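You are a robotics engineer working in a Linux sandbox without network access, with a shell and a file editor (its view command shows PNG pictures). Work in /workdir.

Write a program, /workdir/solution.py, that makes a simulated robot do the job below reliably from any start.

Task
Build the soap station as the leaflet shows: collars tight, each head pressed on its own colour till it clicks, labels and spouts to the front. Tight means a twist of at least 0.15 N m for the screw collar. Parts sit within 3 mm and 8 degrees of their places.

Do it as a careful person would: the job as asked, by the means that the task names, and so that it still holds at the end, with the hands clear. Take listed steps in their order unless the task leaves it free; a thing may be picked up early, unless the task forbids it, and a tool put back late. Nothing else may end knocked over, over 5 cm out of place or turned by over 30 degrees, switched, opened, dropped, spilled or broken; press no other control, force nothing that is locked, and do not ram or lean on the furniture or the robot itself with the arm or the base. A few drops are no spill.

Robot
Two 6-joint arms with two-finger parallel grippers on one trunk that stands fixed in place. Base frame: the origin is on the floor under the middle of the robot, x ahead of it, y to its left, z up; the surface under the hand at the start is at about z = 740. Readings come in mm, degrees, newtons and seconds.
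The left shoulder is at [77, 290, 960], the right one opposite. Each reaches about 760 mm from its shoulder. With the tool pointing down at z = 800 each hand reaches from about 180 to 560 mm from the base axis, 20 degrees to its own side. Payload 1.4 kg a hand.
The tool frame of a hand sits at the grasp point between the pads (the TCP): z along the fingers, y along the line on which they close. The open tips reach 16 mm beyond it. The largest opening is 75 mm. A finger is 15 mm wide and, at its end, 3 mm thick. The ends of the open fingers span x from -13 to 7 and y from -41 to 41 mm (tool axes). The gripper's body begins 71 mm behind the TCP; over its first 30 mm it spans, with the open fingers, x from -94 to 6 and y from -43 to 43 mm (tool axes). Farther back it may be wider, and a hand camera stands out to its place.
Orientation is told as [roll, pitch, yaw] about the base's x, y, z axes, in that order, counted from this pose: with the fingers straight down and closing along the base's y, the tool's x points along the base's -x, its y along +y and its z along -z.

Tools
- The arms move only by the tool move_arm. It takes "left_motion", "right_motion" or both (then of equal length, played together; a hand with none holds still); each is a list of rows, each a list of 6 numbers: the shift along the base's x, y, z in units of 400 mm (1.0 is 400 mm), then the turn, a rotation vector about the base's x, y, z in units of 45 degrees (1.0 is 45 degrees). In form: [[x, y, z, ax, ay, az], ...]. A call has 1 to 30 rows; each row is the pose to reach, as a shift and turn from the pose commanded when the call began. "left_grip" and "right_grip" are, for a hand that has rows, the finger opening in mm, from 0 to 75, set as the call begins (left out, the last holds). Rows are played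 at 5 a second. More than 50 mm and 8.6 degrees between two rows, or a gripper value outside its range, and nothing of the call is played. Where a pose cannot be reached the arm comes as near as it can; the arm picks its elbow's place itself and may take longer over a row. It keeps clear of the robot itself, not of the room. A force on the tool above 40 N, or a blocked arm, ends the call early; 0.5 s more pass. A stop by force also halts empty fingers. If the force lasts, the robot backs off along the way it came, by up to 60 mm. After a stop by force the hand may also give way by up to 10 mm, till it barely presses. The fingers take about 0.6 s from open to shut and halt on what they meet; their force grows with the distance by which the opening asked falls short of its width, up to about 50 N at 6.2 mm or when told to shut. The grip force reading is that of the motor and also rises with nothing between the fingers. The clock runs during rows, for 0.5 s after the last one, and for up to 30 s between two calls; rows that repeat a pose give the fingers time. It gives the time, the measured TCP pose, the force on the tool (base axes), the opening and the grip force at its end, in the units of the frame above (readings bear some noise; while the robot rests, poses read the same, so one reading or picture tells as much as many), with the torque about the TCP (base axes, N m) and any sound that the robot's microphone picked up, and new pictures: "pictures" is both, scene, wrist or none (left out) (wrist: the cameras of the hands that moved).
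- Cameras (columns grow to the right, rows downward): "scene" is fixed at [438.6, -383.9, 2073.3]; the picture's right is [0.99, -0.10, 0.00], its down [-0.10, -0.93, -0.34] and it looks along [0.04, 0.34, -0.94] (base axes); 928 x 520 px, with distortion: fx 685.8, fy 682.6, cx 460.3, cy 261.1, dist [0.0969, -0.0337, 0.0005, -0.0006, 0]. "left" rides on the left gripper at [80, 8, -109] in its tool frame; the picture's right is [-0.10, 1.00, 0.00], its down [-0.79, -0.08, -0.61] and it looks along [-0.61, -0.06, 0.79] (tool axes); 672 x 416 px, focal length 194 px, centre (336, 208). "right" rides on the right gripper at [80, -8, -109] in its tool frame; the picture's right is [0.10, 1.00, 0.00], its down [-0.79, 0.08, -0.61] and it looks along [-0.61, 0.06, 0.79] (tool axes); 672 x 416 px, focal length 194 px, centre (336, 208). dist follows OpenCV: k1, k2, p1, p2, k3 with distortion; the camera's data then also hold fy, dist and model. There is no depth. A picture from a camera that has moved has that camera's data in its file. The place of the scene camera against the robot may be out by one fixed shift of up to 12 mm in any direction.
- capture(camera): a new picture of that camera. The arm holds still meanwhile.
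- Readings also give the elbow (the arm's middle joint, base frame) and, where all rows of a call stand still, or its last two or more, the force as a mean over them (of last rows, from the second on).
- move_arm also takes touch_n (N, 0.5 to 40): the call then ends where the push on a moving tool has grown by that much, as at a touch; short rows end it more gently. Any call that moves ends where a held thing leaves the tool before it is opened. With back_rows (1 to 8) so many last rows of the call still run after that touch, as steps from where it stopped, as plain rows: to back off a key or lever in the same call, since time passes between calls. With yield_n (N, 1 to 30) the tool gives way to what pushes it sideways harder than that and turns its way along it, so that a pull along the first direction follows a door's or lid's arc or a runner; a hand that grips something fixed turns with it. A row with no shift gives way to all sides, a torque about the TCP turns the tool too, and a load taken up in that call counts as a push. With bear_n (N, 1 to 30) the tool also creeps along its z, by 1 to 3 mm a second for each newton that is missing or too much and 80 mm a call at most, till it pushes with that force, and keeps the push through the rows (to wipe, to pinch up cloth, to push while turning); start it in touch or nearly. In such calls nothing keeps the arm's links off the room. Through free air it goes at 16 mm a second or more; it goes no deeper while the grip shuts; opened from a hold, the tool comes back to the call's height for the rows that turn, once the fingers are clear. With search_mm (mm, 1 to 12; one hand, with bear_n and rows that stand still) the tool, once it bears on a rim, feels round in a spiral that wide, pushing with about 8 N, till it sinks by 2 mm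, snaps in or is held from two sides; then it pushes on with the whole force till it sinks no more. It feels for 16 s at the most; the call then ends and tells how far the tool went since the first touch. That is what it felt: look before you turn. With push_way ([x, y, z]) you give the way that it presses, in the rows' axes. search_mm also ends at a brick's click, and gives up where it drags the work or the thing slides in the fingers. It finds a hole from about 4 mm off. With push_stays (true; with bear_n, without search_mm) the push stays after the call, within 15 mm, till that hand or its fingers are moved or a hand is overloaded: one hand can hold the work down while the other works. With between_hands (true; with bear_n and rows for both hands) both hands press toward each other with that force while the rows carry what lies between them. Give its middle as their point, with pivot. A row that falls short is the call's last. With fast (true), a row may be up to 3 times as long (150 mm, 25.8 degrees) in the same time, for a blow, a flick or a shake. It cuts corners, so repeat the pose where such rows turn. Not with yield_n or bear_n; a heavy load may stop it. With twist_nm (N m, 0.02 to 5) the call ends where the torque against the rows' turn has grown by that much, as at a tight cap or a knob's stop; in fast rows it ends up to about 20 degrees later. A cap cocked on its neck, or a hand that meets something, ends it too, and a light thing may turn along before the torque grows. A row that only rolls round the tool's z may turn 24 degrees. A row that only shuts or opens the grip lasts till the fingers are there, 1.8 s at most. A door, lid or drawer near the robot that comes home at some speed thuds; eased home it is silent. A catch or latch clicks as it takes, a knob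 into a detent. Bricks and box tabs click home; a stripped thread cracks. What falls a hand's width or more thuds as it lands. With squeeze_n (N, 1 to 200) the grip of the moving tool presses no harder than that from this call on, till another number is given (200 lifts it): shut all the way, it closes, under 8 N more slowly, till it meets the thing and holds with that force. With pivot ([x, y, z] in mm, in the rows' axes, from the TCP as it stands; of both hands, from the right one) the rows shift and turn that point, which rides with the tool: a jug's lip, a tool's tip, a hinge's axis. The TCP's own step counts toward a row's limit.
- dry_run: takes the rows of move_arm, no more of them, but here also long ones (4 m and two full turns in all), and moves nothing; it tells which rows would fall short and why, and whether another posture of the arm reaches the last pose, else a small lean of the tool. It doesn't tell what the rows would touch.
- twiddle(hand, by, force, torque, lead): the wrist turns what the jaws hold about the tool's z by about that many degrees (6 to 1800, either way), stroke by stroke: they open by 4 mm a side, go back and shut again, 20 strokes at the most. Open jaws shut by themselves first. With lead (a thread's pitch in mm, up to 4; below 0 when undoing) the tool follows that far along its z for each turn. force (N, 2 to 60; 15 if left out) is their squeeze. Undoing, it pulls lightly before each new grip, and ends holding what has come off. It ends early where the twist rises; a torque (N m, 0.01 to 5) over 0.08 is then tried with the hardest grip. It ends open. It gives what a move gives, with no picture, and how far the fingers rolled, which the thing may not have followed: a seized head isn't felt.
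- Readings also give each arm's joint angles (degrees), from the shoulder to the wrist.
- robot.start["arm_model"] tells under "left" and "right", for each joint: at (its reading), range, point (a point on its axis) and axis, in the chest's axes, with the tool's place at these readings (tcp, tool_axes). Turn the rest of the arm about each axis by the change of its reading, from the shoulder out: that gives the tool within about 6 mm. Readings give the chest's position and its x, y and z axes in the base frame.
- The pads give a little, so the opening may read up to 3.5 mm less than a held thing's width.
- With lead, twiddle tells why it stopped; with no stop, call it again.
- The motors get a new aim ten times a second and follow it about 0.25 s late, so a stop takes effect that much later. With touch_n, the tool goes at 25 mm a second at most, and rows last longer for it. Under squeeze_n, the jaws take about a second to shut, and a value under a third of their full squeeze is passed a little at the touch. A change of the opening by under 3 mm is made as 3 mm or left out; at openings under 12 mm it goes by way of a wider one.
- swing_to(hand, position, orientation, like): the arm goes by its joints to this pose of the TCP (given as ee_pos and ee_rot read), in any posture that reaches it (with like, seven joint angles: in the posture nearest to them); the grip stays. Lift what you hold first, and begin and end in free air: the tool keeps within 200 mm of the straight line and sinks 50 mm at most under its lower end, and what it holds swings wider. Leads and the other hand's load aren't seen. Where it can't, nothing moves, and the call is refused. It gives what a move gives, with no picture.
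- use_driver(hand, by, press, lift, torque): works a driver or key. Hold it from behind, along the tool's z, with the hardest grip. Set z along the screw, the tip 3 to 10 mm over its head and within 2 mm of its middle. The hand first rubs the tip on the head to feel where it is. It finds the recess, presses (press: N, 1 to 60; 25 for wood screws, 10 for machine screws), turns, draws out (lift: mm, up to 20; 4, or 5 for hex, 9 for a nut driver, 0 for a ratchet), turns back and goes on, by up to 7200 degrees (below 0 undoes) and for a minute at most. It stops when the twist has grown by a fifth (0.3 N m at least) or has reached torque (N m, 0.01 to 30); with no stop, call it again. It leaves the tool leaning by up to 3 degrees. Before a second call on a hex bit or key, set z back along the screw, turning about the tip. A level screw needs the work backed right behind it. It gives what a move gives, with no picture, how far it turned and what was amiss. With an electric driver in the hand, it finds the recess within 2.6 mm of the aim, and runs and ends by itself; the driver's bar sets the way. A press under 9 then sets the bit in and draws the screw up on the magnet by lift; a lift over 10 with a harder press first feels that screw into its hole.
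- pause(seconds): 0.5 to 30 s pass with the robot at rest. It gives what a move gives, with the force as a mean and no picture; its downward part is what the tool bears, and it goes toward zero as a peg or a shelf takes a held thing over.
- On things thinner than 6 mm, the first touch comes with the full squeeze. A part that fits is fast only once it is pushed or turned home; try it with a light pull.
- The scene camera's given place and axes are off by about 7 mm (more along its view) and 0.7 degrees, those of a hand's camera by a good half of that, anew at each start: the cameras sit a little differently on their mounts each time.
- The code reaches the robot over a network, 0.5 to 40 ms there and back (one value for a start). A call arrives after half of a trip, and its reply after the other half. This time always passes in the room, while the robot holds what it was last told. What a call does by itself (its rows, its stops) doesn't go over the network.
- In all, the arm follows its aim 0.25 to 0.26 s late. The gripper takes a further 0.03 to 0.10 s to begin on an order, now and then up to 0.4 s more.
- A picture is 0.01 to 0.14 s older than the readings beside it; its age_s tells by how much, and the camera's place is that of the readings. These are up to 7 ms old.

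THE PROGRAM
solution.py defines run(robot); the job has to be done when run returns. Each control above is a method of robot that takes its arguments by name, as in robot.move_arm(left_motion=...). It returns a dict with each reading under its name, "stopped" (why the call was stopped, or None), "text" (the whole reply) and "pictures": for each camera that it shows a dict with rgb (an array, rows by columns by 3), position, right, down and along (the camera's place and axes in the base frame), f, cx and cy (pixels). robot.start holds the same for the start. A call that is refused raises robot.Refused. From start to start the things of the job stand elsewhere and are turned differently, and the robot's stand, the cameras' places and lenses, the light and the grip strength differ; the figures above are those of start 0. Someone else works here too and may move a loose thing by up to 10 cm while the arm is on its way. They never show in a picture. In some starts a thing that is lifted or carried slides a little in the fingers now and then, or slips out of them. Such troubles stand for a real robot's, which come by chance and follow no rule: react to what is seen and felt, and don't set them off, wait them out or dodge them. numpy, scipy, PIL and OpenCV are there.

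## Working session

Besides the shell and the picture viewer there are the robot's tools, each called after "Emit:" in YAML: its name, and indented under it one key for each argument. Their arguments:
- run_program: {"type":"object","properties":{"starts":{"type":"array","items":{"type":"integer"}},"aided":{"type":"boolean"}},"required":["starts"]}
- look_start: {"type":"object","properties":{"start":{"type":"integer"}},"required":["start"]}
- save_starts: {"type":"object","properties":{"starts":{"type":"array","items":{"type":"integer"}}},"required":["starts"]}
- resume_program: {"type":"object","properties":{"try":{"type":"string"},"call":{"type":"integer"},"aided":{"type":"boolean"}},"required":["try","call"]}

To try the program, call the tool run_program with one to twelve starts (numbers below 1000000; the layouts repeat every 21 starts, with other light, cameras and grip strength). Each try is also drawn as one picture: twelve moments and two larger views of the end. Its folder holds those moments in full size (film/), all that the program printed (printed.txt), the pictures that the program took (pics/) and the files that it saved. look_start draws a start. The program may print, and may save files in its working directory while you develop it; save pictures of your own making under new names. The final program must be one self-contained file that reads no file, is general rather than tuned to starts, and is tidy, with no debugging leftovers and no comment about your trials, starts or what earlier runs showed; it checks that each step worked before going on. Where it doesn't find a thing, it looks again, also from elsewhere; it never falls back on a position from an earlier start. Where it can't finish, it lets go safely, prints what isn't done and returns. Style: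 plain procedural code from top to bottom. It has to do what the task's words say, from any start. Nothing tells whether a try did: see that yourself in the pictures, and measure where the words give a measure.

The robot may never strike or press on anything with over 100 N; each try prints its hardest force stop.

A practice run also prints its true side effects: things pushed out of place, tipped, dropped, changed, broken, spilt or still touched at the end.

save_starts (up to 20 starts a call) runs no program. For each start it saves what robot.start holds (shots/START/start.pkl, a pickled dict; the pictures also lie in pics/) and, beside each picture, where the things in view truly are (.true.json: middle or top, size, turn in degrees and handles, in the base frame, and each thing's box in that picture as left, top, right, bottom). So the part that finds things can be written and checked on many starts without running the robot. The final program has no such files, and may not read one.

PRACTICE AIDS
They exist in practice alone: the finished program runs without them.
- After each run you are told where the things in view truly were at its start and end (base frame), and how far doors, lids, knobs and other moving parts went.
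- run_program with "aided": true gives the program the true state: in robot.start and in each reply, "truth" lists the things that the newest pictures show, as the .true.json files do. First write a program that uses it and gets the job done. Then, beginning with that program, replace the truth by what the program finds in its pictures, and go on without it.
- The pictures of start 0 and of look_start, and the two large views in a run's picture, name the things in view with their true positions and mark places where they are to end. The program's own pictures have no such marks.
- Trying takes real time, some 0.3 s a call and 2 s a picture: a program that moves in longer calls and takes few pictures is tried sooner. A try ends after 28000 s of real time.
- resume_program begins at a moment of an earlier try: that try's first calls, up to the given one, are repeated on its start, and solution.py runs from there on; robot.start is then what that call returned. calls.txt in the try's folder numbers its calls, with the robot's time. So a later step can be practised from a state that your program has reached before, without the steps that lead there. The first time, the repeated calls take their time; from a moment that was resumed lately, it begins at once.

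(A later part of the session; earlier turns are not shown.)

```bash
cd /workdir; ls; wc -l src/*.py; cat build.py
```

```text
build.py
dev
pics
runs
shots
solution.py
src
start0
tmp
  190 src/10_poses.py
  197 src/20_shapes.py
  266 src/30_fit.py
  208 src/40_find.py
  316 src/50_motion.py
  146 src/55_survey.py
  202 src/60_plan.py
  460 src/70_job.py
 1985 total
import sys,glob
text='\n\n'.join(open(f).read() for f in sorted(glob.glob('/workdir/src/[0-9]*.py')))
open('/workdir/dev/core.py','w').write(text)
for f in sys.argv[1:]: text+='\n\n'+open(f).read()
open('/workdir/solution.py','w').write(text)
```

```bash
cd /workdir; cat src/10_poses.py src/20_shapes.py
```

```text
"""Build the soap station: bottles, locking bar, pump inserts, collars, pump heads.

Lengths are in mm and angles in degrees; a pose is a 4x4 matrix. Things are found by laying
models of their shapes on the hand cameras' pictures. The holder also serves as the gauge by
which the arms' readings are corrected.
"""
import itertools
import math

import cv2
import numpy as np
from scipy import ndimage
from scipy.interpolate import interp1d
from scipy.linalg import block_diag
from scipy.optimize import least_squares
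from scipy.spatial import ConvexHull
from scipy.spatial.transform import Rotation

TABLE = 740.0
SIDE = {'left': 1.0, 'right': -1.0}
COLOURS = ('purple', 'orange', 'teal')

JOB = {}      # the robot and its latest reply
ARMS = {}     # for each hand: its errors, its camera's mount, its command, what it holds
THINGS = {}   # for each thing that has been found: its kind, shape and pose


class Trouble(Exception):
    """A step did not work; it may be tried again."""


class Stuck(Exception):
    """The job can't be finished."""


# ---------------------------------------------------------------- poses

DOWN = np.diag([-1.0, 1.0, -1.0, 1.0])


def shift(x=0.0, y=0.0, z=0.0):
    T = np.eye(4)
    T[:3, 3] = x, y, z
    return T


def turn(axis, angle):
    i, j = {'x': (1, 2), 'y': (2, 0), 'z': (0, 1)}[axis]
    c, s = math.cos(math.radians(angle)), math.sin(math.radians(angle))
    T = np.eye(4)
    T[i, i], T[i, j], T[j, i], T[j, j] = c, -s, s, c
    return T


def inverse(T):
    back = np.eye(4)
    back[:3, :3] = T[:3, :3].T
    back[:3, 3] = -T[:3, :3].T @ T[:3, 3]
    return back


def twist(six):
    """The pose for a rotation vector and a shift."""
    T = shift(*six[3:])
    T[:3, :3] = cv2.Rodrigues(np.radians(np.array(six[:3], float)))[0]
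    return T


def untwist(T):
    return np.r_[Rotation.from_matrix(T[:3, :3]).as_rotvec(degrees=True), T[:3, 3]]


def moved(T, points):
    return np.asarray(points, float) @ T[:3, :3].T + T[:3, 3]


def wrapped(angle, period=360.0):
    return (angle + period / 2) % period - period / 2


def heading(T):
    return math.degrees(math.atan2(T[1, 0], T[0, 0]))


def slant(T):
    """How far a pose's z is from upright."""
    return math.degrees(math.acos(np.clip(T[2, 2], -1, 1)))


def upright(T, z):
    return shift(T[0, 3], T[1, 3], z) @ turn('z', heading(T))


def raised(T, by):
    return shift(z=by) @ T


def apart(A, B):
    return float(np.linalg.norm(A[:3, 3] - B[:3, 3]))


def aim(point, yaw, lean=0.0, tilt=0.0):
    """A tool pose. Lean tips the fingers away from the camera, tilt along their closing line."""
    return shift(*point) @ turn('z', yaw) @ turn('y', -lean) @ turn('x', tilt) @ DOWN


def spread(sigmas, frame=np.eye(4)):
    """The covariance of a small twist, given its deviations in a frame with this pose."""
    R, (x, y, z) = frame[:3, :3], frame[:3, 3]
    lever = np.radians(np.array([[0, -z, y], [z, 0, -x], [-y, x, 0]]))
    carry = np.block([[R, np.zeros((3, 3))], [lever @ R, R]])
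    return carry @ np.diag(np.square(sigmas)) @ carry.T


# ---------------------------------------------------------------- the arms' geometry

JOINTS_LOW = np.array([-148, -88, 14, -88, 2, -118.0])
JOINTS_HIGH = np.array([173, 118, 175, 88, 178, 118.0])
UPPER_ARM, FOREARM = 264.0, math.hypot(245, 60)


def shoulder(hand):
    return shift(60, 300 * SIDE[hand], 960)


def forward(hand, q):
    """The tool's pose, from the shoulder, for six joint angles."""
    s = SIDE[hand]
    return (turn('z', -s * q[0]) @ shift(20) @ turn('y', q[1]) @ shift(z=UPPER_ARM) @ turn('y', q[2] - 90)
            @ shift(245, 0, 60) @ turn('y', q[3]) @ shift(74) @ turn('z', s * (q[4] - 90))
            @ turn('x', -s * q[5]) @ shift(166.3, 0, -44) @ turn('y', 90))


def backward(hand, T):
    """The joint angles for a tool pose given from the shoulder, and the reach left over."""
    s = SIDE[hand]
    wrist = T[:3, 3] - T[:3, :3] @ (44, 0, 166.3)
    azimuth = math.degrees(math.atan2(wrist[1], wrist[0]))
    local = turn('z', -azimuth) @ T
    yaw = math.degrees(math.asin(max(-1.0, min(1.0, local[1, 2]))))
    pitch = math.atan2(-local[2, 2], local[0, 2])
    out = math.hypot(wrist[0], wrist[1]) - 20 - 74 * math.cos(pitch)
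    up = wrist[2] + 74 * math.sin(pitch)
    span = math.hypot(out, up)
    bend = math.acos(max(-1.0, min(1.0, (span ** 2 - UPPER_ARM ** 2 - FOREARM ** 2) / (2 * UPPER_ARM * FOREARM))))
    lift = math.atan2(out, up) - math.atan2(FOREARM * math.sin(bend), UPPER_ARM + FOREARM * math.cos(bend))
    lift, elbow, pitch = map(math.degrees, (lift, bend + math.atan2(60, 245), pitch))
    rest = turn('z', -yaw) @ turn('y', -pitch) @ local
    roll = math.degrees(math.atan2(rest[2, 1], rest[1, 1]))
    q = np.array([-s * azimuth, lift, elbow, pitch - lift - elbow + 90, 90 + s * yaw, -s * roll])
    return q, UPPER_ARM + FOREARM - span


def true_pose(hand, q, errors):
    """Where the tool truly is. The errors are those of the joints, the shoulder and the tool."""
    return shoulder(hand) @ twist(errors[6:12]) @ forward(hand, q + errors[:6]) @ twist(errors[12:])


def set_errors(hand, errors):
    ARMS[hand].update(errors=errors, from_room=inverse(shoulder(hand) @ twist(errors[6:12])),
                      from_tool=inverse(twist(errors[12:])))


def joints_for(hand, T):
    """The joint readings at which the tool truly has this pose, and the reach left over."""
    arm = ARMS[hand]
    q, spare = backward(hand, arm['from_room'] @ T @ arm['from_tool'])
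    return q - arm['errors'][:6], spare


def leeway(hand, T):
    """How well a pose is within the arm's range, as read and in truth: the least margin, in mm or degrees."""
    q, spare = joints_for(hand, T)
    true_q, true_spare = backward(hand, inverse(shoulder(hand)) @ T)
    return min(spare, true_spare + 4, (q - JOINTS_LOW).min(), (JOINTS_HIGH - q).min(),
               (true_q - JOINTS_LOW)[3:].min() + 1, (JOINTS_HIGH - true_q)[3:].min() + 1)


def read_pose(hand):
    reply = JOB['reply']
    roll, pitch, yaw = reply[hand + '_ee_rot']
    return aim(reply[hand + '_ee_pos'], yaw, -pitch, roll)


def read_joints(hand):
    return backward(hand, inverse(shoulder(hand)) @ read_pose(hand))[0]


def tool(hand):
    return true_pose(hand, read_joints(hand), ARMS[hand]['errors'])
# ---------------------------------------------------------------- shapes

FLOOR = 12.0          # the holder's floor above the table
PITCH = 75.0          # from one pocket to the next
NECK_TOP = 118.0      # above a bottle's foot
BAR_HOLE = 14.3
BAR_SEAT = 102.0      # the posts' shoulders above the table


def solid(corners, paint, step=3.0, holes=()):
    """A convex solid with points along its edges and the normals of the faces that meet there.

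    Holes, as (x, radius), go right through it along z.
    """
    corners = np.array(corners, float)
    hull = ConvexHull(corners)
    samples = []
    for face, (triangle, neighbours) in enumerate(zip(hull.simplices, hull.neighbors)):
        for k, other in enumerate(neighbours):
            first, second = hull.equations[face, :3], hull.equations[other, :3]
            if other > face and first @ second < 0.9999:
                a, b = corners[np.delete(triangle, k)]
                length = np.linalg.norm(b - a)
                count = max(1, round(length / step))
                samples += [np.r_[a + (b - a) * (i + 0.5) / count, (b - a) / length, first, second, length / count]
                            for i in range(count)]
    for (x, radius), (z, up) in itertools.product(holes, ((corners[:, 2].min(), -1), (corners[:, 2].max(), 1))):
        count = round(radius * 5)
        for c, s in ((math.cos(a), math.sin(a)) for a in np.arange(count) * 2 * math.pi / count):
            samples.append(np.r_[x + radius * c, radius * s, z, -s, c, 0, 0, 0, up, -c, -s, 0, 2 * math.pi / 5])
    samples = np.array(samples)
    middle = (corners.min(0) + corners.max(0)) / 2
    return dict(paint=paint, holes=holes, corners=corners[hull.vertices], planes=np.unique(hull.equations.round(6), axis=0),
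                middle=middle, radius=np.linalg.norm(corners - middle, axis=1).max(), points=samples[:, :3],
                tangents=samples[:, 3:6], first=samples[:, 6:9], second=samples[:, 9:12], lengths=samples[:, 12])


def box(xs, ys, zs, paint):
    return solid(list(itertools.product(xs, ys, zs)), paint)


def lathe(profile, paint, x=0.0, y=0.0, sides=20):
    """A round solid from (radius, height) pairs."""
    widen = 2 / (1 + math.cos(math.pi / sides))
    return solid([(x + widen * r * math.cos(a), y + widen * r * math.sin(a), z) for r, z in profile
                  for a in np.arange(sides) * 2 * math.pi / sides], paint, 2.0)


def disc(radius, z, paint, x=0.0):
    return lathe([(radius, z), (radius, z + 0.1)], paint, x)


def holder_shape():
    """The front, with the name plates, is towards -y."""
    shape = [box((-136.5, 136.5), (-42.8, 42.8), (FLOOR - 0.3, FLOOR), 'steel')]
    wall = [(25.2, FLOOR), (29.5, FLOOR), (29.5, FLOOR + 24.1), (25.2, FLOOR + 21.6)]
    for x, colour in zip((-PITCH, 0, PITCH), COLOURS):
        for yaw in (0, 90, 180, 270):
            shape.append(solid(moved(shift(x) @ turn('z', yaw), [(u, s * u, z) for u, z in wall for s in (-1, 1)]),
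                               'black'))
        shape.append(box((x - 23.3, x + 23.3), (-29.8, -29.5), (FLOOR + 1.5, FLOOR + 18), colour))
    for x in (-122, 122):
        shape.append(lathe([(7, FLOOR), (7, BAR_SEAT)], 'post', x))
        shape.append(lathe([(4, BAR_SEAT), (4, 116.3), (2, 118.3)], 'post', x))
    return shape


def bottle_shape(colour):
    """The label is towards -y."""
    corner = [(20.7 + 3 * math.cos(a) - inset, 20.7 + 3 * math.sin(a) - inset, z) for a in np.radians([0, 45, 90])
              for z, inset in ((0, 1.5), (2, 0), (87.5, 0), (89.5, 1.5))]
    return [solid(np.vstack([moved(turn('z', yaw), corner) for yaw in (0, 90, 180, 270)]), colour),
            lathe([(12, 89.5), (12, NECK_TOP + 0.3)], colour), disc(8.5, NECK_TOP + 0.3, 'hole'),
            box((-19.5, 19.5), (-23.9, -23.7), (33, 77), 'label')]


def insert_shape():
    """Heights count from the underside of the flange."""
    return [lathe([(11.9, 0), (11.9, 2)], 'white'), lathe([(6.35, 2), (6.35, 18)], 'white'),
            lathe([(3.25, 18), (3.25, 31.4)], 'white'), lathe([(2.7, -31), (7, -26.5), (7, 0)], 'white'),
            lathe([(2.7, -95), (2.7, -31)], 'white')]


def collar_shape():
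    return [lathe([(16.5, 0), (16.5, 17), (15.7, 18)], 'chrome'), disc(15.7, 18, 'mirror'), disc(7.3, 18.1, 'bore')]


def head_shape(colour):
    """The spout is towards -y."""
    return [lathe([(11.1, 0.2), (11.1, 10.2)], colour), lathe([(13.2, 10.2), (13.2, 16.5), (12.2, 17.5)], colour),
            box((-3.8, 3.8), (-39.7, 0), (12.4, 16.7), colour)]


def bar_shape():
    return [solid(list(itertools.product((-135, 135), (-20.8, 20.8), (0, 10.9))), 'black',
                  holes=[(x, BAR_HOLE) for x in (-PITCH, 0, PITCH)])]


def rest_shape():
    return [box((-106, 106), (-6, 6), (0, 12), 'wood')] + [box((x - 6, x + 6), (-30, 30), (0, 12), 'wood')
                                                           for x in (-100, 100)]


def block_shape():
    return [box((-90, 90), (-27.5, 27.5), (0, 100), 'wood')]


def leaflet_shape():
    """It leans back, towards +y, from its lower edge."""
    return [box((-210, 210), (0, 30), (0, 3), 'paper'),
            solid([(x, y, z) for x in (-210, 210) for y, z in ((0, 0), (135, 265), (135, 0))], 'label', 9)]


def stand_shape():
    return [box((-62, 163), (-433, 433), (790, 858), 'black')]


# The room that each kind takes up, as upright prisms with rounded corners:
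# x, y, half length, half width, corner radius, bottom, top.
BULK = dict(
    holder=[(0, 0, 137, 43, 0, 0, FLOOR), (0, 0, 105, 30, 0, 0, 37),
            (-122, 0, 7, 7, 7, 0, BAR_SEAT), (122, 0, 7, 7, 7, 0, BAR_SEAT),
            (-122, 0, 4, 4, 4, 0, 119), (122, 0, 4, 4, 4, 0, 119)],
    bottle=[(0, 0, 24, 24, 3, 0, 89.5), (0, 0, 12, 12, 12, 0, NECK_TOP)],
    bar=[(0, 0, 135, 21, 0, 0, 11)],
    rest=[(0, 0, 106, 6, 0, 0, 12), (-100, 0, 6, 30, 0, 0, 12), (100, 0, 6, 30, 0, 0, 12)],
    block=[(0, 0, 90, 27.5, 0, 0, 100)],
    leaflet=[(0, z / 2 + 50, 220, 60, 0, z, z + 45) for z in range(0, 270, 45)],
    stand=[(50, 0, 112, 432, 0, 790, 858), (60, 300, 50, 50, 50, 850, 1010), (60, -300, 50, 50, 50, 850, 1010)],
    insert=[(0, 0, 12, 12, 12, 0, 2), (0, 0, 6.5, 6.5, 6.5, -95, 18.5), (0, 0, 3.5, 3.5, 3.5, 0, 31.5)],
    collar=[(0, 0, 16.5, 16.5, 16.5, 0, 18)],
    head=[(0, 0, 13.5, 13.5, 13.5, 0, 18), (0, -20, 4, 20, 0, 12, 17)])

# A finger from its tip back, as (z, least x, thickness); its flat side is at x = 7.5.
FINGER = ((17, -7, 2.5), (-13, -28, 6.5), (-54, -88, 24), (-71, -92, 24))

# The fingers' outlines as the left hand's camera sees them, in the tool's axes with the jaws shut.
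FINGER_OUTLINES = {
    -1: [(-27.2, -23.7, -61.7), (7.3, -23.9, -61.6), (7.6, -23.5, -54), (7.6, -6.4, -13.4), (7.3, -2.1, 11.6),
         (5.5, -1.4, 18.5), (-6.7, -0.3, 15.2), (-50.7, -2.7, -34.6)],
    1: [(-42, 1, -25.2), (-7.1, -0.7, 14.6), (3.6, 0.1, 18), (6.7, 1.4, 14.3), (7.4, 6, -13.5),
        (7.1, 21.6, -50.1), (4.6, 23.5, -68.5), (-37.3, 24.8, -67.5)]}


def finger_shape(side, grown=0.0):
    return [solid([(x, side * y, z + grown) for z, back, thick in pair for x in (back - grown, 7.5 + grown)
                   for y in (-grown, thick + grown)], 'hand') for pair in zip(FINGER, FINGER[1:])]


def corners_of(shape):
    return np.vstack([piece['corners'] for piece in shape])


def skin(shape, step):
    """Points all over the solids of a shape, about a step apart."""
    points = []
    for piece in shape:
        for a, b, c in piece['corners'][ConvexHull(piece['corners']).simplices]:
            n = int(max(np.linalg.norm(b - a), np.linalg.norm(c - a), np.linalg.norm(c - b)) / step * 2) + 1
            points += [a + (b - a) * i / n + (c - a) * j / n for i in range(n + 1) for j in range(n + 1 - i)]
    points = np.vstack([corners_of(shape), points])
    return points[np.unique(np.round(points / step), axis=0, return_index=True)[1]]


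PALM = [box((-94, 8), (-45, 45), (-101, -66), 'hand'), lathe([(31, -240), (31, -101)], 'hand', -44, 0, 10)]
FINGER_MASKS = {side: finger_shape(side, 1.2) for side in (-1, 1)}
FINGER_SKINS = {side: np.vstack([skin(finger_shape(side)[:1], 4), skin(finger_shape(side)[1:], 9)]) for side in (-1, 1)}
PALM_SKINS = {hand: skin(PALM + [box((-15, 75), (3 * s, 13 * s), (-131, -117), 'hand'),
                                 box((73, 100), (-5 * s, 21 * s), (-131, -103), 'hand')], 13)
              for hand, s in SIDE.items()}


def add_thing(name, kind, pose=None, colour=None):
    """Note a thing. Its pose is None while it is not known. It may sit on a base; its seat is its pose there."""
    shapes = dict(holder=holder_shape, bottle=bottle_shape, bar=bar_shape, rest=rest_shape, block=block_shape,
                  insert=insert_shape, collar=collar_shape, head=head_shape, leaflet=leaflet_shape, stand=stand_shape)
    shape = shapes[kind](colour) if colour else shapes[kind]()
    size = np.linalg.norm(corners_of(shape), axis=1).max()
    THINGS[name] = dict(name=name, kind=kind, colour=colour, shape=shape, size=size, pose=pose, last=pose,
                        skin=skin(shape, 9), hand=None, base=None, seat=None, votes=0, tried=[])
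    return THINGS[name]


def group(base):
    """A thing and all that sits on it, each with its pose on the base."""
    return [(base, np.eye(4))] + [(thing, thing['seat']) for thing in THINGS.values() if thing['base'] == base['name']]


def set_pose(base, pose):
    for thing, seat in group(base):
        thing['pose'] = None if pose is None else pose @ seat
        thing['last'] = thing['last'] if pose is None else thing['pose']


def set_seat(thing, base, seat):
    thing.update(base=base['name'], seat=seat)
    set_pose(base, base['pose'])
```

```bash
cd /workdir; cat src/30_fit.py src/40_find.py
```

```text
# ---------------------------------------------------------------- laying shapes on pictures

# Brightness, red less green, and yellow less blue, all relative to the table top.
PAINTS = dict(table=(1, 0, 0), steel=(0.85, 0.04, -0.2), post=(0.9, 0.03, -0.13), black=(0.15, 0, -0.03),
              purple=(0.38, 0.28, -0.18), orange=(0.58, 0.43, 0.56), teal=(0.45, -0.43, -0.33), wood=(0.6, 0.2, 0.3),
              white=(0.95, 0, -0.15), label=(1, 0, -0.1), paper=(1, 0, -0.12), hand=(0.15, 0, 0), hole=(0.1, 0, 0),
              chrome=(0.8, 0, -0.1), mirror=(0.7, 0, -0.1), bore=(0.15, 0, 0))
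CHANGEABLE = ('post', 'white', 'chrome', 'mirror', 'bore')   # may look lighter or darker than their surroundings
TONE_WEIGHTS = np.array([1, 2, 2.0])


def project(view, points):
    """Pixels for points in the camera's axes."""
    return points[..., :2] / np.maximum(points[..., 2:], 1e-3) * view['f'] + view['centre']


def rays(view, pixels):
    return np.c_[(pixels - view['centre']) / view['f'], np.ones(len(pixels))]


def sample(image, pixels):
    pixels = pixels.astype(np.float32)
    return cv2.remap(image, pixels[..., 0], pixels[..., 1], cv2.INTER_LINEAR, borderMode=cv2.BORDER_REPLICATE)


def tones_of(rgb):
    """The picture in the tones of PAINTS. The table is the bright, yellowish bulk of its upper half."""
    some = rgb[2:len(rgb) // 2, 2::4].reshape(-1, 3).astype(np.float32)
    some = some[some.sum(1) >= np.median(some.sum(1))]
    yellow = (some[:, 0] + some[:, 1]) / 2 / (some[:, 2] + 1)
    low, high = np.percentile(yellow, (40, 85))
    c = rgb / np.maximum(np.median(some[(yellow >= low) & (yellow <= high)], axis=0), 1)
    return np.dstack([c.mean(2), c[..., 0] - c[..., 1], (c[..., 0] + c[..., 1]) / 2 - c[..., 2]]).astype(np.float32)


def make_view(hand, picture):
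    """A picture with the readings and the holding that go with it."""
    return dict(hand=hand, tones=tones_of(picture['rgb']), f=picture['f'],
                centre=np.array([picture['cx'], picture['cy']]) - 0.5, joints=read_joints(hand),
                opening=JOB['reply'][hand + '_opening'], held=ARMS[hand]['held'], grasp=ARMS[hand]['grasp'])


def camera(view):
    arm = ARMS[view['hand']]
    return true_pose(view['hand'], view['joints'], arm['errors']) @ arm['mount']


def hand_pieces(view):
    """The solids of the hand, each with its pose in the camera's axes."""
    T = inverse(ARMS[view['hand']]['mount'])
    return [(T, piece) for piece in PALM] + [(T @ shift(y=side * view['opening'] / 2), piece)
                                             for side in (-1, 1) for piece in FINGER_MASKS[side]]


def surroundings(view, without=()):
    """The solids of the hand and of the known things, each with its pose in the camera's axes."""
    pieces, from_room = hand_pieces(view), inverse(camera(view))
    for name, thing in THINGS.items():
        if name in without:
            continue
        if name == view['held']:
            T = inverse(view['grasp'] @ ARMS[view['hand']]['mount'])
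        elif thing['hand'] is None and thing['pose'] is not None:
            T = from_room @ thing['pose']
        else:
            continue
        pieces += [(T, piece) for piece in thing['shape']]
    return pieces


def cast(directions, pieces):
    """For each ray: the depth and the number of the first piece that it meets, or -1."""
    depth, hit = np.full(len(directions), np.inf), np.full(len(directions), -1)
    units = directions / np.linalg.norm(directions, axis=1, keepdims=True)
    for number, (T, piece) in enumerate(pieces):
        middle = moved(T, piece['middle'])
        near = np.flatnonzero(middle @ middle - (units @ middle) ** 2 < piece['radius'] ** 2)
        if len(near):
            normals = piece['planes'][:, :3] @ T[:3, :3].T
            slope = directions[near] @ normals.T + 1e-12
            at = (normals @ T[:3, 3] - piece['planes'][:, 3]) / slope
            enter, leave = np.where(slope < 0, at, 0).max(1), np.where(slope > 0, at, np.inf).min(1)
            first = (enter < leave) & (enter > 0) & (enter < depth[near])
            for x, radius in piece['holes']:
                ends = [moved(inverse(T), directions[near] * np.minimum(t, 1e4)[:, None]) for t in (enter, leave)]
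                first &= np.maximum(*(np.hypot(end[:, 0] - x, end[:, 1]) for end in ends)) > radius
            depth[near[first]], hit[near[first]] = enter[first], number
    return depth, hit


def across(view, points, tangents):
    """Pixels of points on edges, the edges' normals in the picture, and pixels per mm along them."""
    pixels = project(view, points)
    along = (project(view, points + 0.1 * tangents) - pixels) * 10
    scale = np.linalg.norm(along, axis=1) + 1e-9
    return pixels, np.c_[along[:, 1], -along[:, 0]] / scale[:, None], scale


def in_picture(view, points, border=4):
    pixels = project(view, points)
    height, width = view['tones'].shape[:2]
    return (points[..., 2] > 15) & (np.abs(pixels - (width / 2, height / 2)) < (width / 2 - border, height / 2 - border)).all(-1)


def outline(view, own, others):
    """Points on the visible outlines of the own pieces, with the paints on both sides."""
    found = []
    for number, (T, piece) in enumerate(own):
        sight = inverse(T)[:3, 3] - piece['points']
        rim = ((sight * piece['first']).sum(1) > 0) != ((sight * piece['second']).sum(1) > 0)
        found.append(np.c_[moved(T, piece['points'][rim]), piece['tangents'][rim] @ T[:3, :3].T,
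                           (piece['first'] + piece['second'])[rim] @ T[:3, :3].T, piece['lengths'][rim],
                           np.full(rim.sum(), number)])
    found = np.vstack(found)
    found = found[in_picture(view, found[:, :3])]
    points, outward, numbers = found[:, :3], found[:, 6:9], found[:, 10].astype(int)
    pixels, normals, scale = across(view, points, found[:, 3:6])
    normals *= np.sign(((project(view, points + 0.1 * outward) - pixels) * normals).sum(1))[:, None]
    pieces = own + others
    depth, hit = cast(rays(view, np.vstack([pixels + k * normals for k in (0, -0.7, 0.7, 2)])), pieces)
    paints = np.array([piece['paint'] for _, piece in pieces] + ['table'])
    _, inner, outer, beyond = paints[hit.reshape(4, -1)]
    clear = ((depth[:len(points)] > points[:, 2] - 0.5) & (inner == paints[numbers]) & (outer != inner)
             & (beyond == outer) & (outer != 'hand'))
    edges = dict(points=points, pixels=pixels, normals=normals, inner=inner, outer=outer,
                 weights=np.minimum(found[:, 9] * scale / 3, 1))
    return {key: value[clear] for key, value in edges.items()}


def steps(edges, change):
    """How well changes of tone, several for each edge point, match the paints there; 1 is a fair match."""
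    due = np.array([np.subtract(PAINTS[b], PAINTS[a]) for a, b in zip(edges['inner'], edges['outer'])]) * TONE_WEIGHTS
    size = np.linalg.norm(due, axis=1, keepdims=True) + 1e-6
    signed = np.einsum('nsc,nc->ns', change, due / size * TONE_WEIGHTS) / (0.22 * size + 0.03)
    either = np.isin(edges['inner'], CHANGEABLE) & ~np.isin(edges['outer'], ('black', 'hole'))
    return np.where(either[:, None], np.linalg.norm(change * (1, 1.5, 1.5), axis=2) / 0.11, signed)


def crossings(view, edges, reach):
    """Where along each edge point's normal the picture has a matching edge, and how clearly."""
    offsets = np.arange(-reach - 1.5, reach + 1.6, 0.5)
    normals = edges['normals']
    line = edges['pixels'][:, None] + offsets[None, :, None] * normals[:, None]
    beside = np.c_[-normals[:, 1], normals[:, 0]][:, None]
    tones = sum(sample(view['tones'], line + k * beside) for k in (-1, 0, 1)) / 3
    match = steps(edges, tones[:, 4:] - tones[:, :-4])
    before, here, after = match[:, :-2], match[:, 1:-1], match[:, 2:]
    peak = (here > before) & (here >= after) & (here > 0)
    at = offsets[3:-3] + np.where(peak, 0.25 * (after - before) / np.where(peak, 2 * here - before - after, 1), 0)
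    return at, np.where(peak, 1 - 1 / (1 + np.abs(here) ** 3), 0)


def best_slide(view, edges, reach):
    """The shift of the whole outline, in pixels, at which it matches the picture best."""
    smooth = cv2.GaussianBlur(view['tones'], (0, 0), 1.0)
    slides = np.mgrid[-reach:reach + 0.1:1.5, -reach:reach + 0.1:1.5].reshape(2, -1).T
    outer, inner = (sample(smooth, (edges['pixels'] + k * edges['normals'])[:, None] + slides) for k in (1.5, -1.5))
    return slides[(edges['weights'] @ np.clip(steps(edges, outer - inner), -0.5, 2)).argmax()]


def fit(view, guess, trace, prior, reach=6, slide=0):
    """Adjust a pose in the camera's axes until the outline that trace gives for it lies on the picture's edges.

    Gives the pose, the information on it, the doubt that is left, the share of the outline that was
    found, and its length. A seventh unknown takes up how much blur and sharpening widen the outline.
    """
    T, stiffness, change = guess, np.linalg.inv(block_diag(prior, 0.25 ** 2)), np.zeros(7)
    stages = [(reach, (reach / 1.5, reach / 2, reach / 3, reach / 4)), (4, (2, 1.5, 1.2, 1)), (2, (1, 0.8, 0.7, 0.6))]
    for span, widths in ([(slide, ())] if slide else []) + stages:
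        edges = trace(T)
        weights, normals = edges['weights'], edges['normals']
        if weights.sum() < 5:
            return dict(pose=guess, information=np.zeros((6, 6)), doubt=prior, share=0.0, length=0.0)
        local = moved(inverse(T), edges['points'])
        slopes = np.stack([((project(view, moved(T @ twist(d), local)) - edges['pixels']) * normals).sum(1) * 100
                           for d in np.eye(6) * 0.01] + [np.ones(len(local))], 1)
        pull, change[:6] = stiffness[:, :6] @ untwist(inverse(guess) @ T), 0
        if widths:
            at, clearness = crossings(view, edges, span)
        else:
            weighted = slopes.T * weights / 4
            change = np.linalg.solve(weighted @ slopes + stiffness, weighted @ normals @ best_slide(view, edges, span) - pull)
        for width in np.repeat(widths, 2):
            votes = clearness * np.exp(-0.5 * ((at - (slopes @ change)[:, None]) / width) ** 2)
            total = votes.sum(1)
            weighted = slopes.T * (weights * total / (total + 0.1)) / (2 * width ** 2)
            change = np.linalg.solve(weighted @ slopes + stiffness, weighted @ ((votes * at).sum(1) / (total + 1e-9)) - pull)
        T = T @ twist(change[:6])
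    doubt = np.linalg.inv(weighted @ slopes + stiffness)[:6, :6]
    return dict(pose=T, information=np.linalg.inv(doubt) - stiffness[:6, :6], doubt=doubt, length=float(weights.sum()),
                share=float(weights @ np.minimum(total, 1) / weights.sum()))


def fit_things(view, members, guess, doubt, slide=0, sway=(0.15, 0.4)):
    """Fit a rigid group of (thing, pose in the group) in the room; sway is the doubt about the camera's pose."""
    eye = camera(view)
    guess = inverse(eye) @ guess
    others = surroundings(view, [thing['name'] for thing, _ in members])

    def trace(T):
        return outline(view, [(T @ place, piece) for thing, place in members for piece in thing['shape']], others)

    result = fit(view, guess, trace, doubt + spread(np.repeat(sway, 3), inverse(guess)), slide=slide)
    return dict(result, in_camera=result['pose'], pose=eye @ result['pose'])


def fit_thing(view, thing, doubt, guess=None, **options):
    return fit_things(view, [(thing, np.eye(4))], thing['pose'] if guess is None else guess, doubt, **options)


# ---------------------------------------------------------------- calibration

def finger_edges(view, T):
    """Points on the outlines of the fingers, for a pose of the tool in the camera's axes."""
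    s, points, tangents = SIDE[view['hand']], [], []
    for side, chain in FINGER_OUTLINES.items():
        chain = (np.array(chain) + (0, side * view['opening'] / 2, 0)) * (1, s, 1)
        for a, b in zip(chain, chain[1:]):
            length = np.linalg.norm(b - a)
            count = max(1, int(length / 3))
            points += [a + (b - a) * (i + 0.5) / count for i in range(count)]
            tangents += [(b - a) / length * s] * count
    points = moved(T, points)
    pixels, normals, _ = across(view, points, np.array(tangents) @ T[:3, :3].T)
    return dict(points=points, pixels=pixels, normals=normals, weights=np.ones(len(points)),
                inner=np.full(len(points), 'hand'), outer=np.full(len(points), 'table'))


def calibrate_mount(hand, views):
    """Find how the camera sits on the hand. The fingers stand out in the mean of several pictures."""
    view = dict(views[-1], tones=np.mean([v['tones'] for v in views], axis=0))
    mount = ARMS[hand]['mount']
    result = fit(view, inverse(mount), lambda T: finger_edges(view, T), spread((0.4, 0.4, 0.4, 3, 3, 5), mount), 20)
    if result['share'] < 0.5:
        raise Trouble(f'the {hand} camera does not show its fingers')
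    ARMS[hand]['mount'] = inverse(result['pose'])


ERROR_SIZES = np.array([1, 1, 1, 3, 3, 3, 0.7, 0.7, 0.7, 25, 25, 8, 0.2, 0.2, 0.2, 2, 2, 3])
MID_RANGE = np.array([0, 35, 75, 65, 90, 0.0])   # in this posture the fingertips are within a few mm of their reading


def calibrate_arms(sightings):
    """Find the arms' errors and the holder's pose from (view, fit of the holder) pairs."""
    start = THINGS['holder']['pose']
    scatter = spread((0.1, 0.1, 0.1, 0.4, 0.4, 0.4))
    roots = [np.linalg.cholesky(np.linalg.inv(np.linalg.inv(result['information'] + np.eye(6) * 1e-3) + scatter)).T
             for _, result in sightings]

    def unpack(x):
        return dict(left=x[:18], right=x[18:36]), start @ twist((0, 0, x[36], x[37], x[38], 0))

    def misfit(x):
        errors, holder = unpack(x)
        terms = [x[:36] / np.tile(ERROR_SIZES, 2), x[36:] / 100]
        terms += [(true_pose(hand, MID_RANGE, errors[hand]) - shoulder(hand) @ forward(hand, MID_RANGE))[:3, 3] / 3
                  for hand in SIDE]
        for (view, result), root in zip(sightings, roots):
            eye = true_pose(view['hand'], view['joints'], errors[view['hand']]) @ ARMS[view['hand']]['mount']
            terms.append(root @ untwist(inverse(eye @ result['in_camera']) @ holder))
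        return np.concatenate(terms)

    first = np.r_[ARMS['left']['errors'], ARMS['right']['errors'], 0, 0, 0]
    errors, THINGS['holder']['pose'] = unpack(least_squares(misfit, first, loss='soft_l1', f_scale=2, ftol=1e-4).x)
    for hand in SIDE:
        set_errors(hand, errors[hand])
# ---------------------------------------------------------------- finding things

# For each paint: the least and the most of brightness, of redness and of yellowness.
TINTS = dict(table=((0.62, -0.08, -0.05), (2, 0.08, 0.17)), black=((0, -0.15, -0.25), (0.33, 0.15, 0.2)),
             purple=((0, 0.17, -1), (2, 2, 0.12)), orange=((0, 0.35, 0.52), (2, 2, 3)), teal=((0, -2, -2), (2, -0.18, -0.04)),
             wood=((0.28, 0.12, 0.2), (2, 0.35, 0.5)), label=((0.5, -0.13, -0.2), (2, 0.13, 0.12)),
             paper=((0.5, -0.1, -0.3), (2, 0.1, -0.045)), white=((0.6, -0.1, -0.3), (2, 0.1, -0.045)),
             bore=((0, -0.15, -0.25), (0.42, 0.22, 0.4)))
CELL = 4.0
PLAN = np.stack(np.meshgrid(np.arange(120, 920, CELL), np.arange(-700, 701, CELL), indexing='ij'), -1)
SYMMETRY = dict(holder=180, bottle=90, bar=180, block=180, collar=1)

# How each kind may rest above the table, the usual way first. The bar lies on its rest, the table or the bottles.
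RESTS = dict(bar=[shift(z=12), shift(), shift(z=FLOOR + NECK_TOP - 5)],
             bottle=[shift(), shift(-45, 0, 24) @ turn('y', 90)],
             insert=[shift(z=12) @ turn('y', 84.5)],
             collar=[shift()],
             head=[shift(), shift(z=17.7) @ turn('y', 180)])


def painted(view, paint):
    """Which pixels may show this paint. Chrome is whatever does not look like the table."""
    if paint in ('chrome', 'mirror'):
        return 1 - painted(view, 'table')
    tones = view['tones']
    return cv2.inRange(np.dstack([tones[..., 0], tones[..., 1:] / (tones[..., :1] + 0.1)]), *TINTS[paint]) / np.float32(255)


def uncovered(view):
    """Which pixels show neither the hand nor a known thing."""
    mask = np.ones(view['tones'].shape[:2], np.uint8)
    for T, piece in surroundings(view):
        corners = moved(T, piece['corners'])
        if corners[:, 2].max() > 15:
            corners[:, 2] = np.maximum(corners[:, 2], 5)
            cv2.fillConvexPoly(mask, cv2.convexHull(project(view, corners).round().astype(np.int32)), 0)
    return cv2.erode(mask, np.ones((5, 5))).astype(np.float32)


def evidence(views, plan, slices):
    """For each (paint, height), a map over the plan with the share of the views that show the paint there."""
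    sums = np.zeros((len(slices), *plan.shape[:2], 2), np.float32)
    for view in views:
        free, from_room = uncovered(view), inverse(camera(view))
        layers = {paint: np.dstack([painted(view, paint) * free, free]) for paint in {paint for paint, _ in slices}}
        level = (plan @ from_room[:3, :2].T + from_room[:3, 3]).astype(np.float32)
        for total, (paint, z) in zip(sums, slices):
            points = level + np.float32((TABLE + z) * from_room[:3, 2])
            pixels = points[..., :2] / np.maximum(points[..., 2:], 1) * np.float32(view['f']) + np.float32(view['centre'])
            weight = np.minimum(1, (1.3 * view['f']) ** 2 / np.einsum('ijk,ijk->ij', points, points)) * (points[..., 2] > 15)
            total += cv2.remap(layers[paint], pixels, None, cv2.INTER_LINEAR) * weight[..., None]
    return sums[..., 0] / (sums[..., 1] + 0.15)


def stencils(thing, rest):
    """Level cuts through a resting thing, as (paint, height): weights that add up to 1 on it and -1 round it."""
    half = int(np.linalg.norm(moved(rest, corners_of(thing['shape']))[:, :2], axis=1).max() / CELL) + 6
    x, y = np.mgrid[-half:half + 1, -half:half + 1] * CELL
    cuts = {}
    for member, seat in (item for item in group(thing) if item[0] is thing or item[0]['kind'] == 'bottle'):
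        paint = member['colour'] or ('black' if member['kind'] == 'holder' else member['shape'][0]['paint'])
        pieces = [piece for piece in member['shape'] if piece['paint'] == paint]
        heights = moved(rest @ seat, corners_of(pieces))[:, 2]
        for z in heights.min() + np.ptp(heights) * np.array((0.15, 0.5, 0.83)):
            points = moved(inverse(rest @ seat), np.dstack([x, y, np.full(x.shape, z)]))
            inside = np.any([(points @ p['planes'][:, :3].T + p['planes'][:, 3]).max(-1) < 1 for p in pieces], axis=0)
            away = ndimage.distance_transform_edt(~inside) * CELL
            cuts[paint, z] = inside, (away > 5) & (away < 17)
    if thing['kind'] == 'collar' and slant(rest) < 45:
        bore, ring = np.hypot(x, y) < 5, np.abs(np.hypot(x, y) - 12) < 3
        cuts = {(paint, z): cuts[paint, z], ('bore', 18): (bore, ring), ('label', 18): (ring, bore)}
    if thing['kind'] == 'leaflet':
        front, ends = (np.abs(x) < 210) & (np.abs(y + 20) < 16), (np.abs(np.abs(x) - 225) < 10) & (np.abs(y) < 16)
        cuts = {(paint, 2): (inside, front | ends), ('table', 2): (front | ends, inside)}
    return {key: np.float32(on / on.sum() - off / off.sum()) for key, (on, off) in cuts.items() if on.any()}


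def candidates(thing, views, rest, count, centre=(450, 0), reach=900):
    """The best few (score, pose) for a thing that rests in this way within reach of a point; 1 is the top score."""
    cuts = stencils(thing, rest)
    near = np.abs(PLAN - centre) < reach + thing['size']
    plan = PLAN[near[:, 0, 0]][:, near[0, :, 1]]
    maps = evidence(views, plan, list(cuts))
    allowed = (np.linalg.norm(plan - centre, axis=2) < reach) & (np.hypot(plan[..., 0] - 60, np.abs(plan[..., 1]) - 300) < 850)
    period = SYMMETRY.get(thing['kind'], 360) if slant(rest) < 45 and len(cuts) <= 3 else 360
    found = []
    for yaw in range(0, period, 4 if thing['size'] > 130 else 10):
        score = 1
        for chart, cut in zip(maps, cuts.values()):
            turned = cv2.warpAffine(cut, cv2.getRotationMatrix2D((len(cut) // 2,) * 2, yaw, 1), cut.shape)
            score = score * np.maximum(cv2.filter2D(chart, -1, turned), 0.02) ** (1 / len(cuts))
        peaks = np.argwhere((score == cv2.dilate(score, np.ones((5, 5)))) & allowed & (score > 0.1))
        found += [(float(score[i, j]), plan[i, j], yaw) for i, j in peaks]
    best, gap = [], min(30, 0.6 * thing['size'])
    for score, place, yaw in sorted(found, key=lambda item: -item[0]):
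        if len(best) < count and all(math.dist(place, p) > gap or abs(wrapped(yaw - a, period)) > 25 for _, p, a in best):
            best.append((score, place, yaw))
    return [(score, shift(*place, TABLE) @ turn('z', yaw) @ rest) for score, place, yaw in best]


def clearest(views, thing, pose, count):
    """The views that show most of a thing's outline at this pose."""
    def length(view):
        T = inverse(camera(view)) @ pose
        if not in_picture(view, T[:3, 3], -40):
            return 0
        return outline(view, [(T, piece) for piece in thing['shape']], hand_pieces(view))['weights'].sum()
    return [view for seen, view in sorted(zip(map(length, views), views), key=lambda item: -item[0])[:count] if seen > 8]


def refined(views, thing, pose, doubt):
    """Fit a thing that rests on the table to several views. Gives its pose and the share of its outline found."""
    found, length = 0.0, 1e-6
    for number, view in enumerate(views + views[:1]):
        result = fit_things(view, group(thing), pose, doubt, slide=0 if number else 9, sway=(0.2, 1))
        pose, doubt = result['pose'], result['doubt'] + on_table(pose, 0.5, 0.5)
        found, length = found + result['share'] * result['length'], length + result['length']
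    return pose, found / length


def on_table(pose, place, yaw):
    """The doubt about a thing that can only shift and turn on the table."""
    return spread((0.05, 0.05, yaw, place, place, 0.3), inverse(pose) @ shift(*pose[:3, 3]))


def turned_like(pose, other):
    """A pose, or the same turned round, whichever is more like another."""
    return pose @ turn('z', 180 * round((heading(other) - heading(pose)) / 180))


def find(thing, views, ways=1, **region):
    """Search the views for a thing on the table, in its first few ways of resting. Tells whether it was found."""
    set_pose(thing, None)
    found = []
    for rest in RESTS.get(thing['kind'], [shift()])[:ways]:
        for score, guess in candidates(thing, views, rest, 8 if thing['kind'] == 'collar' else 3, **region):
            if thing['kind'] in ('holder', 'block') and thing['last'] is not None:
                guess = turned_like(guess, thing['last'])
            perched = rest[2, 3] > BAR_SEAT
            doubt = on_table(guess, 6, 12) + spread((8, 4, 0, 0, 0, 8)) * perched
            pose, share = refined(clearest(views, thing, guess, 3), thing, guess, doubt)
            if share > 0.35 and (score > 0.2 or thing['kind'] == 'holder'):
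                found.append((score * share, pose if perched else upright(pose @ inverse(rest), TABLE) @ rest))
    if found:
        set_pose(thing, max(found, key=lambda item: item[0])[1])
        thing['votes'] = 0
        if thing['kind'] == 'bar' and abs(thing['pose'][2, 3] - TABLE - 12) < 1:
            add_thing('rest', 'rest', upright(thing['pose'], TABLE))
    return bool(found)


def looks_bare(view, thing):
    """Whether a view shows mostly table where a thing should be."""
    T = inverse(camera(view)) @ thing['pose']
    points = moved(T, thing['skin'])
    pixels = project(view, points[in_picture(view, points)])
    hit = cast(rays(view, pixels), [(T, piece) for piece in thing['shape']] + surroundings(view, [thing['name']]))[1]
    own = (hit >= 0) & (hit < len(thing['shape']))
    return own.any() and sample(painted(view, 'table'), pixels[None, own]).mean() > 0.4


def ends_amiss(view, pose):
    """Over how many mm the bar begins or ends elsewhere than at this pose; a shift along itself hardly shows at its edges."""
    places = np.array([(x, y, 11) for x in range(-174, 175, 4) for y in (-16, 16)])
    points = moved(inverse(camera(view)) @ pose, places)
    pixels = project(view, points)
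    free = in_picture(view, points) & (cast(rays(view, pixels), surroundings(view, ['bar', 'rest']))[1] < 0)
    table, black = (sample(painted(view, paint), pixels[None])[0] for paint in ('table', 'black'))
    return 2 * np.where(np.abs(places[:, 0]) < 135, table, black)[free].sum()


def tally(view, thing, T, paints):
    """How many pixels would show these paints on a thing's front, for a pose in the camera's axes, and how many do."""
    corners = corners_of(piece for piece in thing['shape'] if piece['paint'] in paints)
    sight = inverse(T)[:3, 3] - corners.mean(0)
    pixels = project(view, moved(T, corners)[in_picture(view, moved(T, corners), -60)])
    counts = np.zeros(2)
    if len(pixels) and -sight[1] > 0.3 * np.linalg.norm(sight):
        low, high = np.clip([pixels.min(0), pixels.max(0) + 1], 0, view['tones'].shape[1::-1]).astype(int)
        step = max(1, round(math.sqrt(np.prod(high - low) / 900)))
        rows, columns = np.mgrid[low[1]:high[1]:step, low[0]:high[0]:step].reshape(2, -1)
        own = [(T, piece) for piece in thing['shape']]
        hit = cast(rays(view, np.c_[columns, rows]), own + surroundings(view, [thing['name']]))[1]
        for number, piece in enumerate(thing['shape']):
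            if piece['paint'] in paints:
                shown = painted(view, piece['paint'])[rows, columns][hit == number]
                counts += step ** 2 * np.array([len(shown), shown.sum()])
    return counts


def front_votes(thing, view):
    """For each turn that leaves a bottle's or the holder's outline as it is: how much a view speaks for it."""
    paints, par = (COLOURS, 0.15) if thing['kind'] == 'holder' else (['label'], 0.2)
    result = fit_thing(view, thing, on_table(thing['pose'], 1, 1), slide=15, sway=(0.5, 3))
    due, seen = np.transpose([tally(view, thing, result['in_camera'] @ turn('z', yaw), paints)
                              for yaw in range(0, 360, SYMMETRY[thing['kind']])])
    return (seen / par - due) / (due + 150) * (result['share'] > 0.3)


def find_front(thing, views):
    """Turn a bottle's or the holder's pose so that its label or name plates are most likely in front."""
    votes = thing['votes'] + sum(front_votes(thing, view) for view in views)
    set_pose(thing, thing['pose'] @ turn('z', votes.argmax() * SYMMETRY[thing['kind']]))
    thing['votes'] = np.roll(votes, -votes.argmax())


def front_in_doubt(thing):
    return thing['kind'] in ('holder', 'bottle') and thing['votes'][0] < thing['votes'][1:].max() + 0.5
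```

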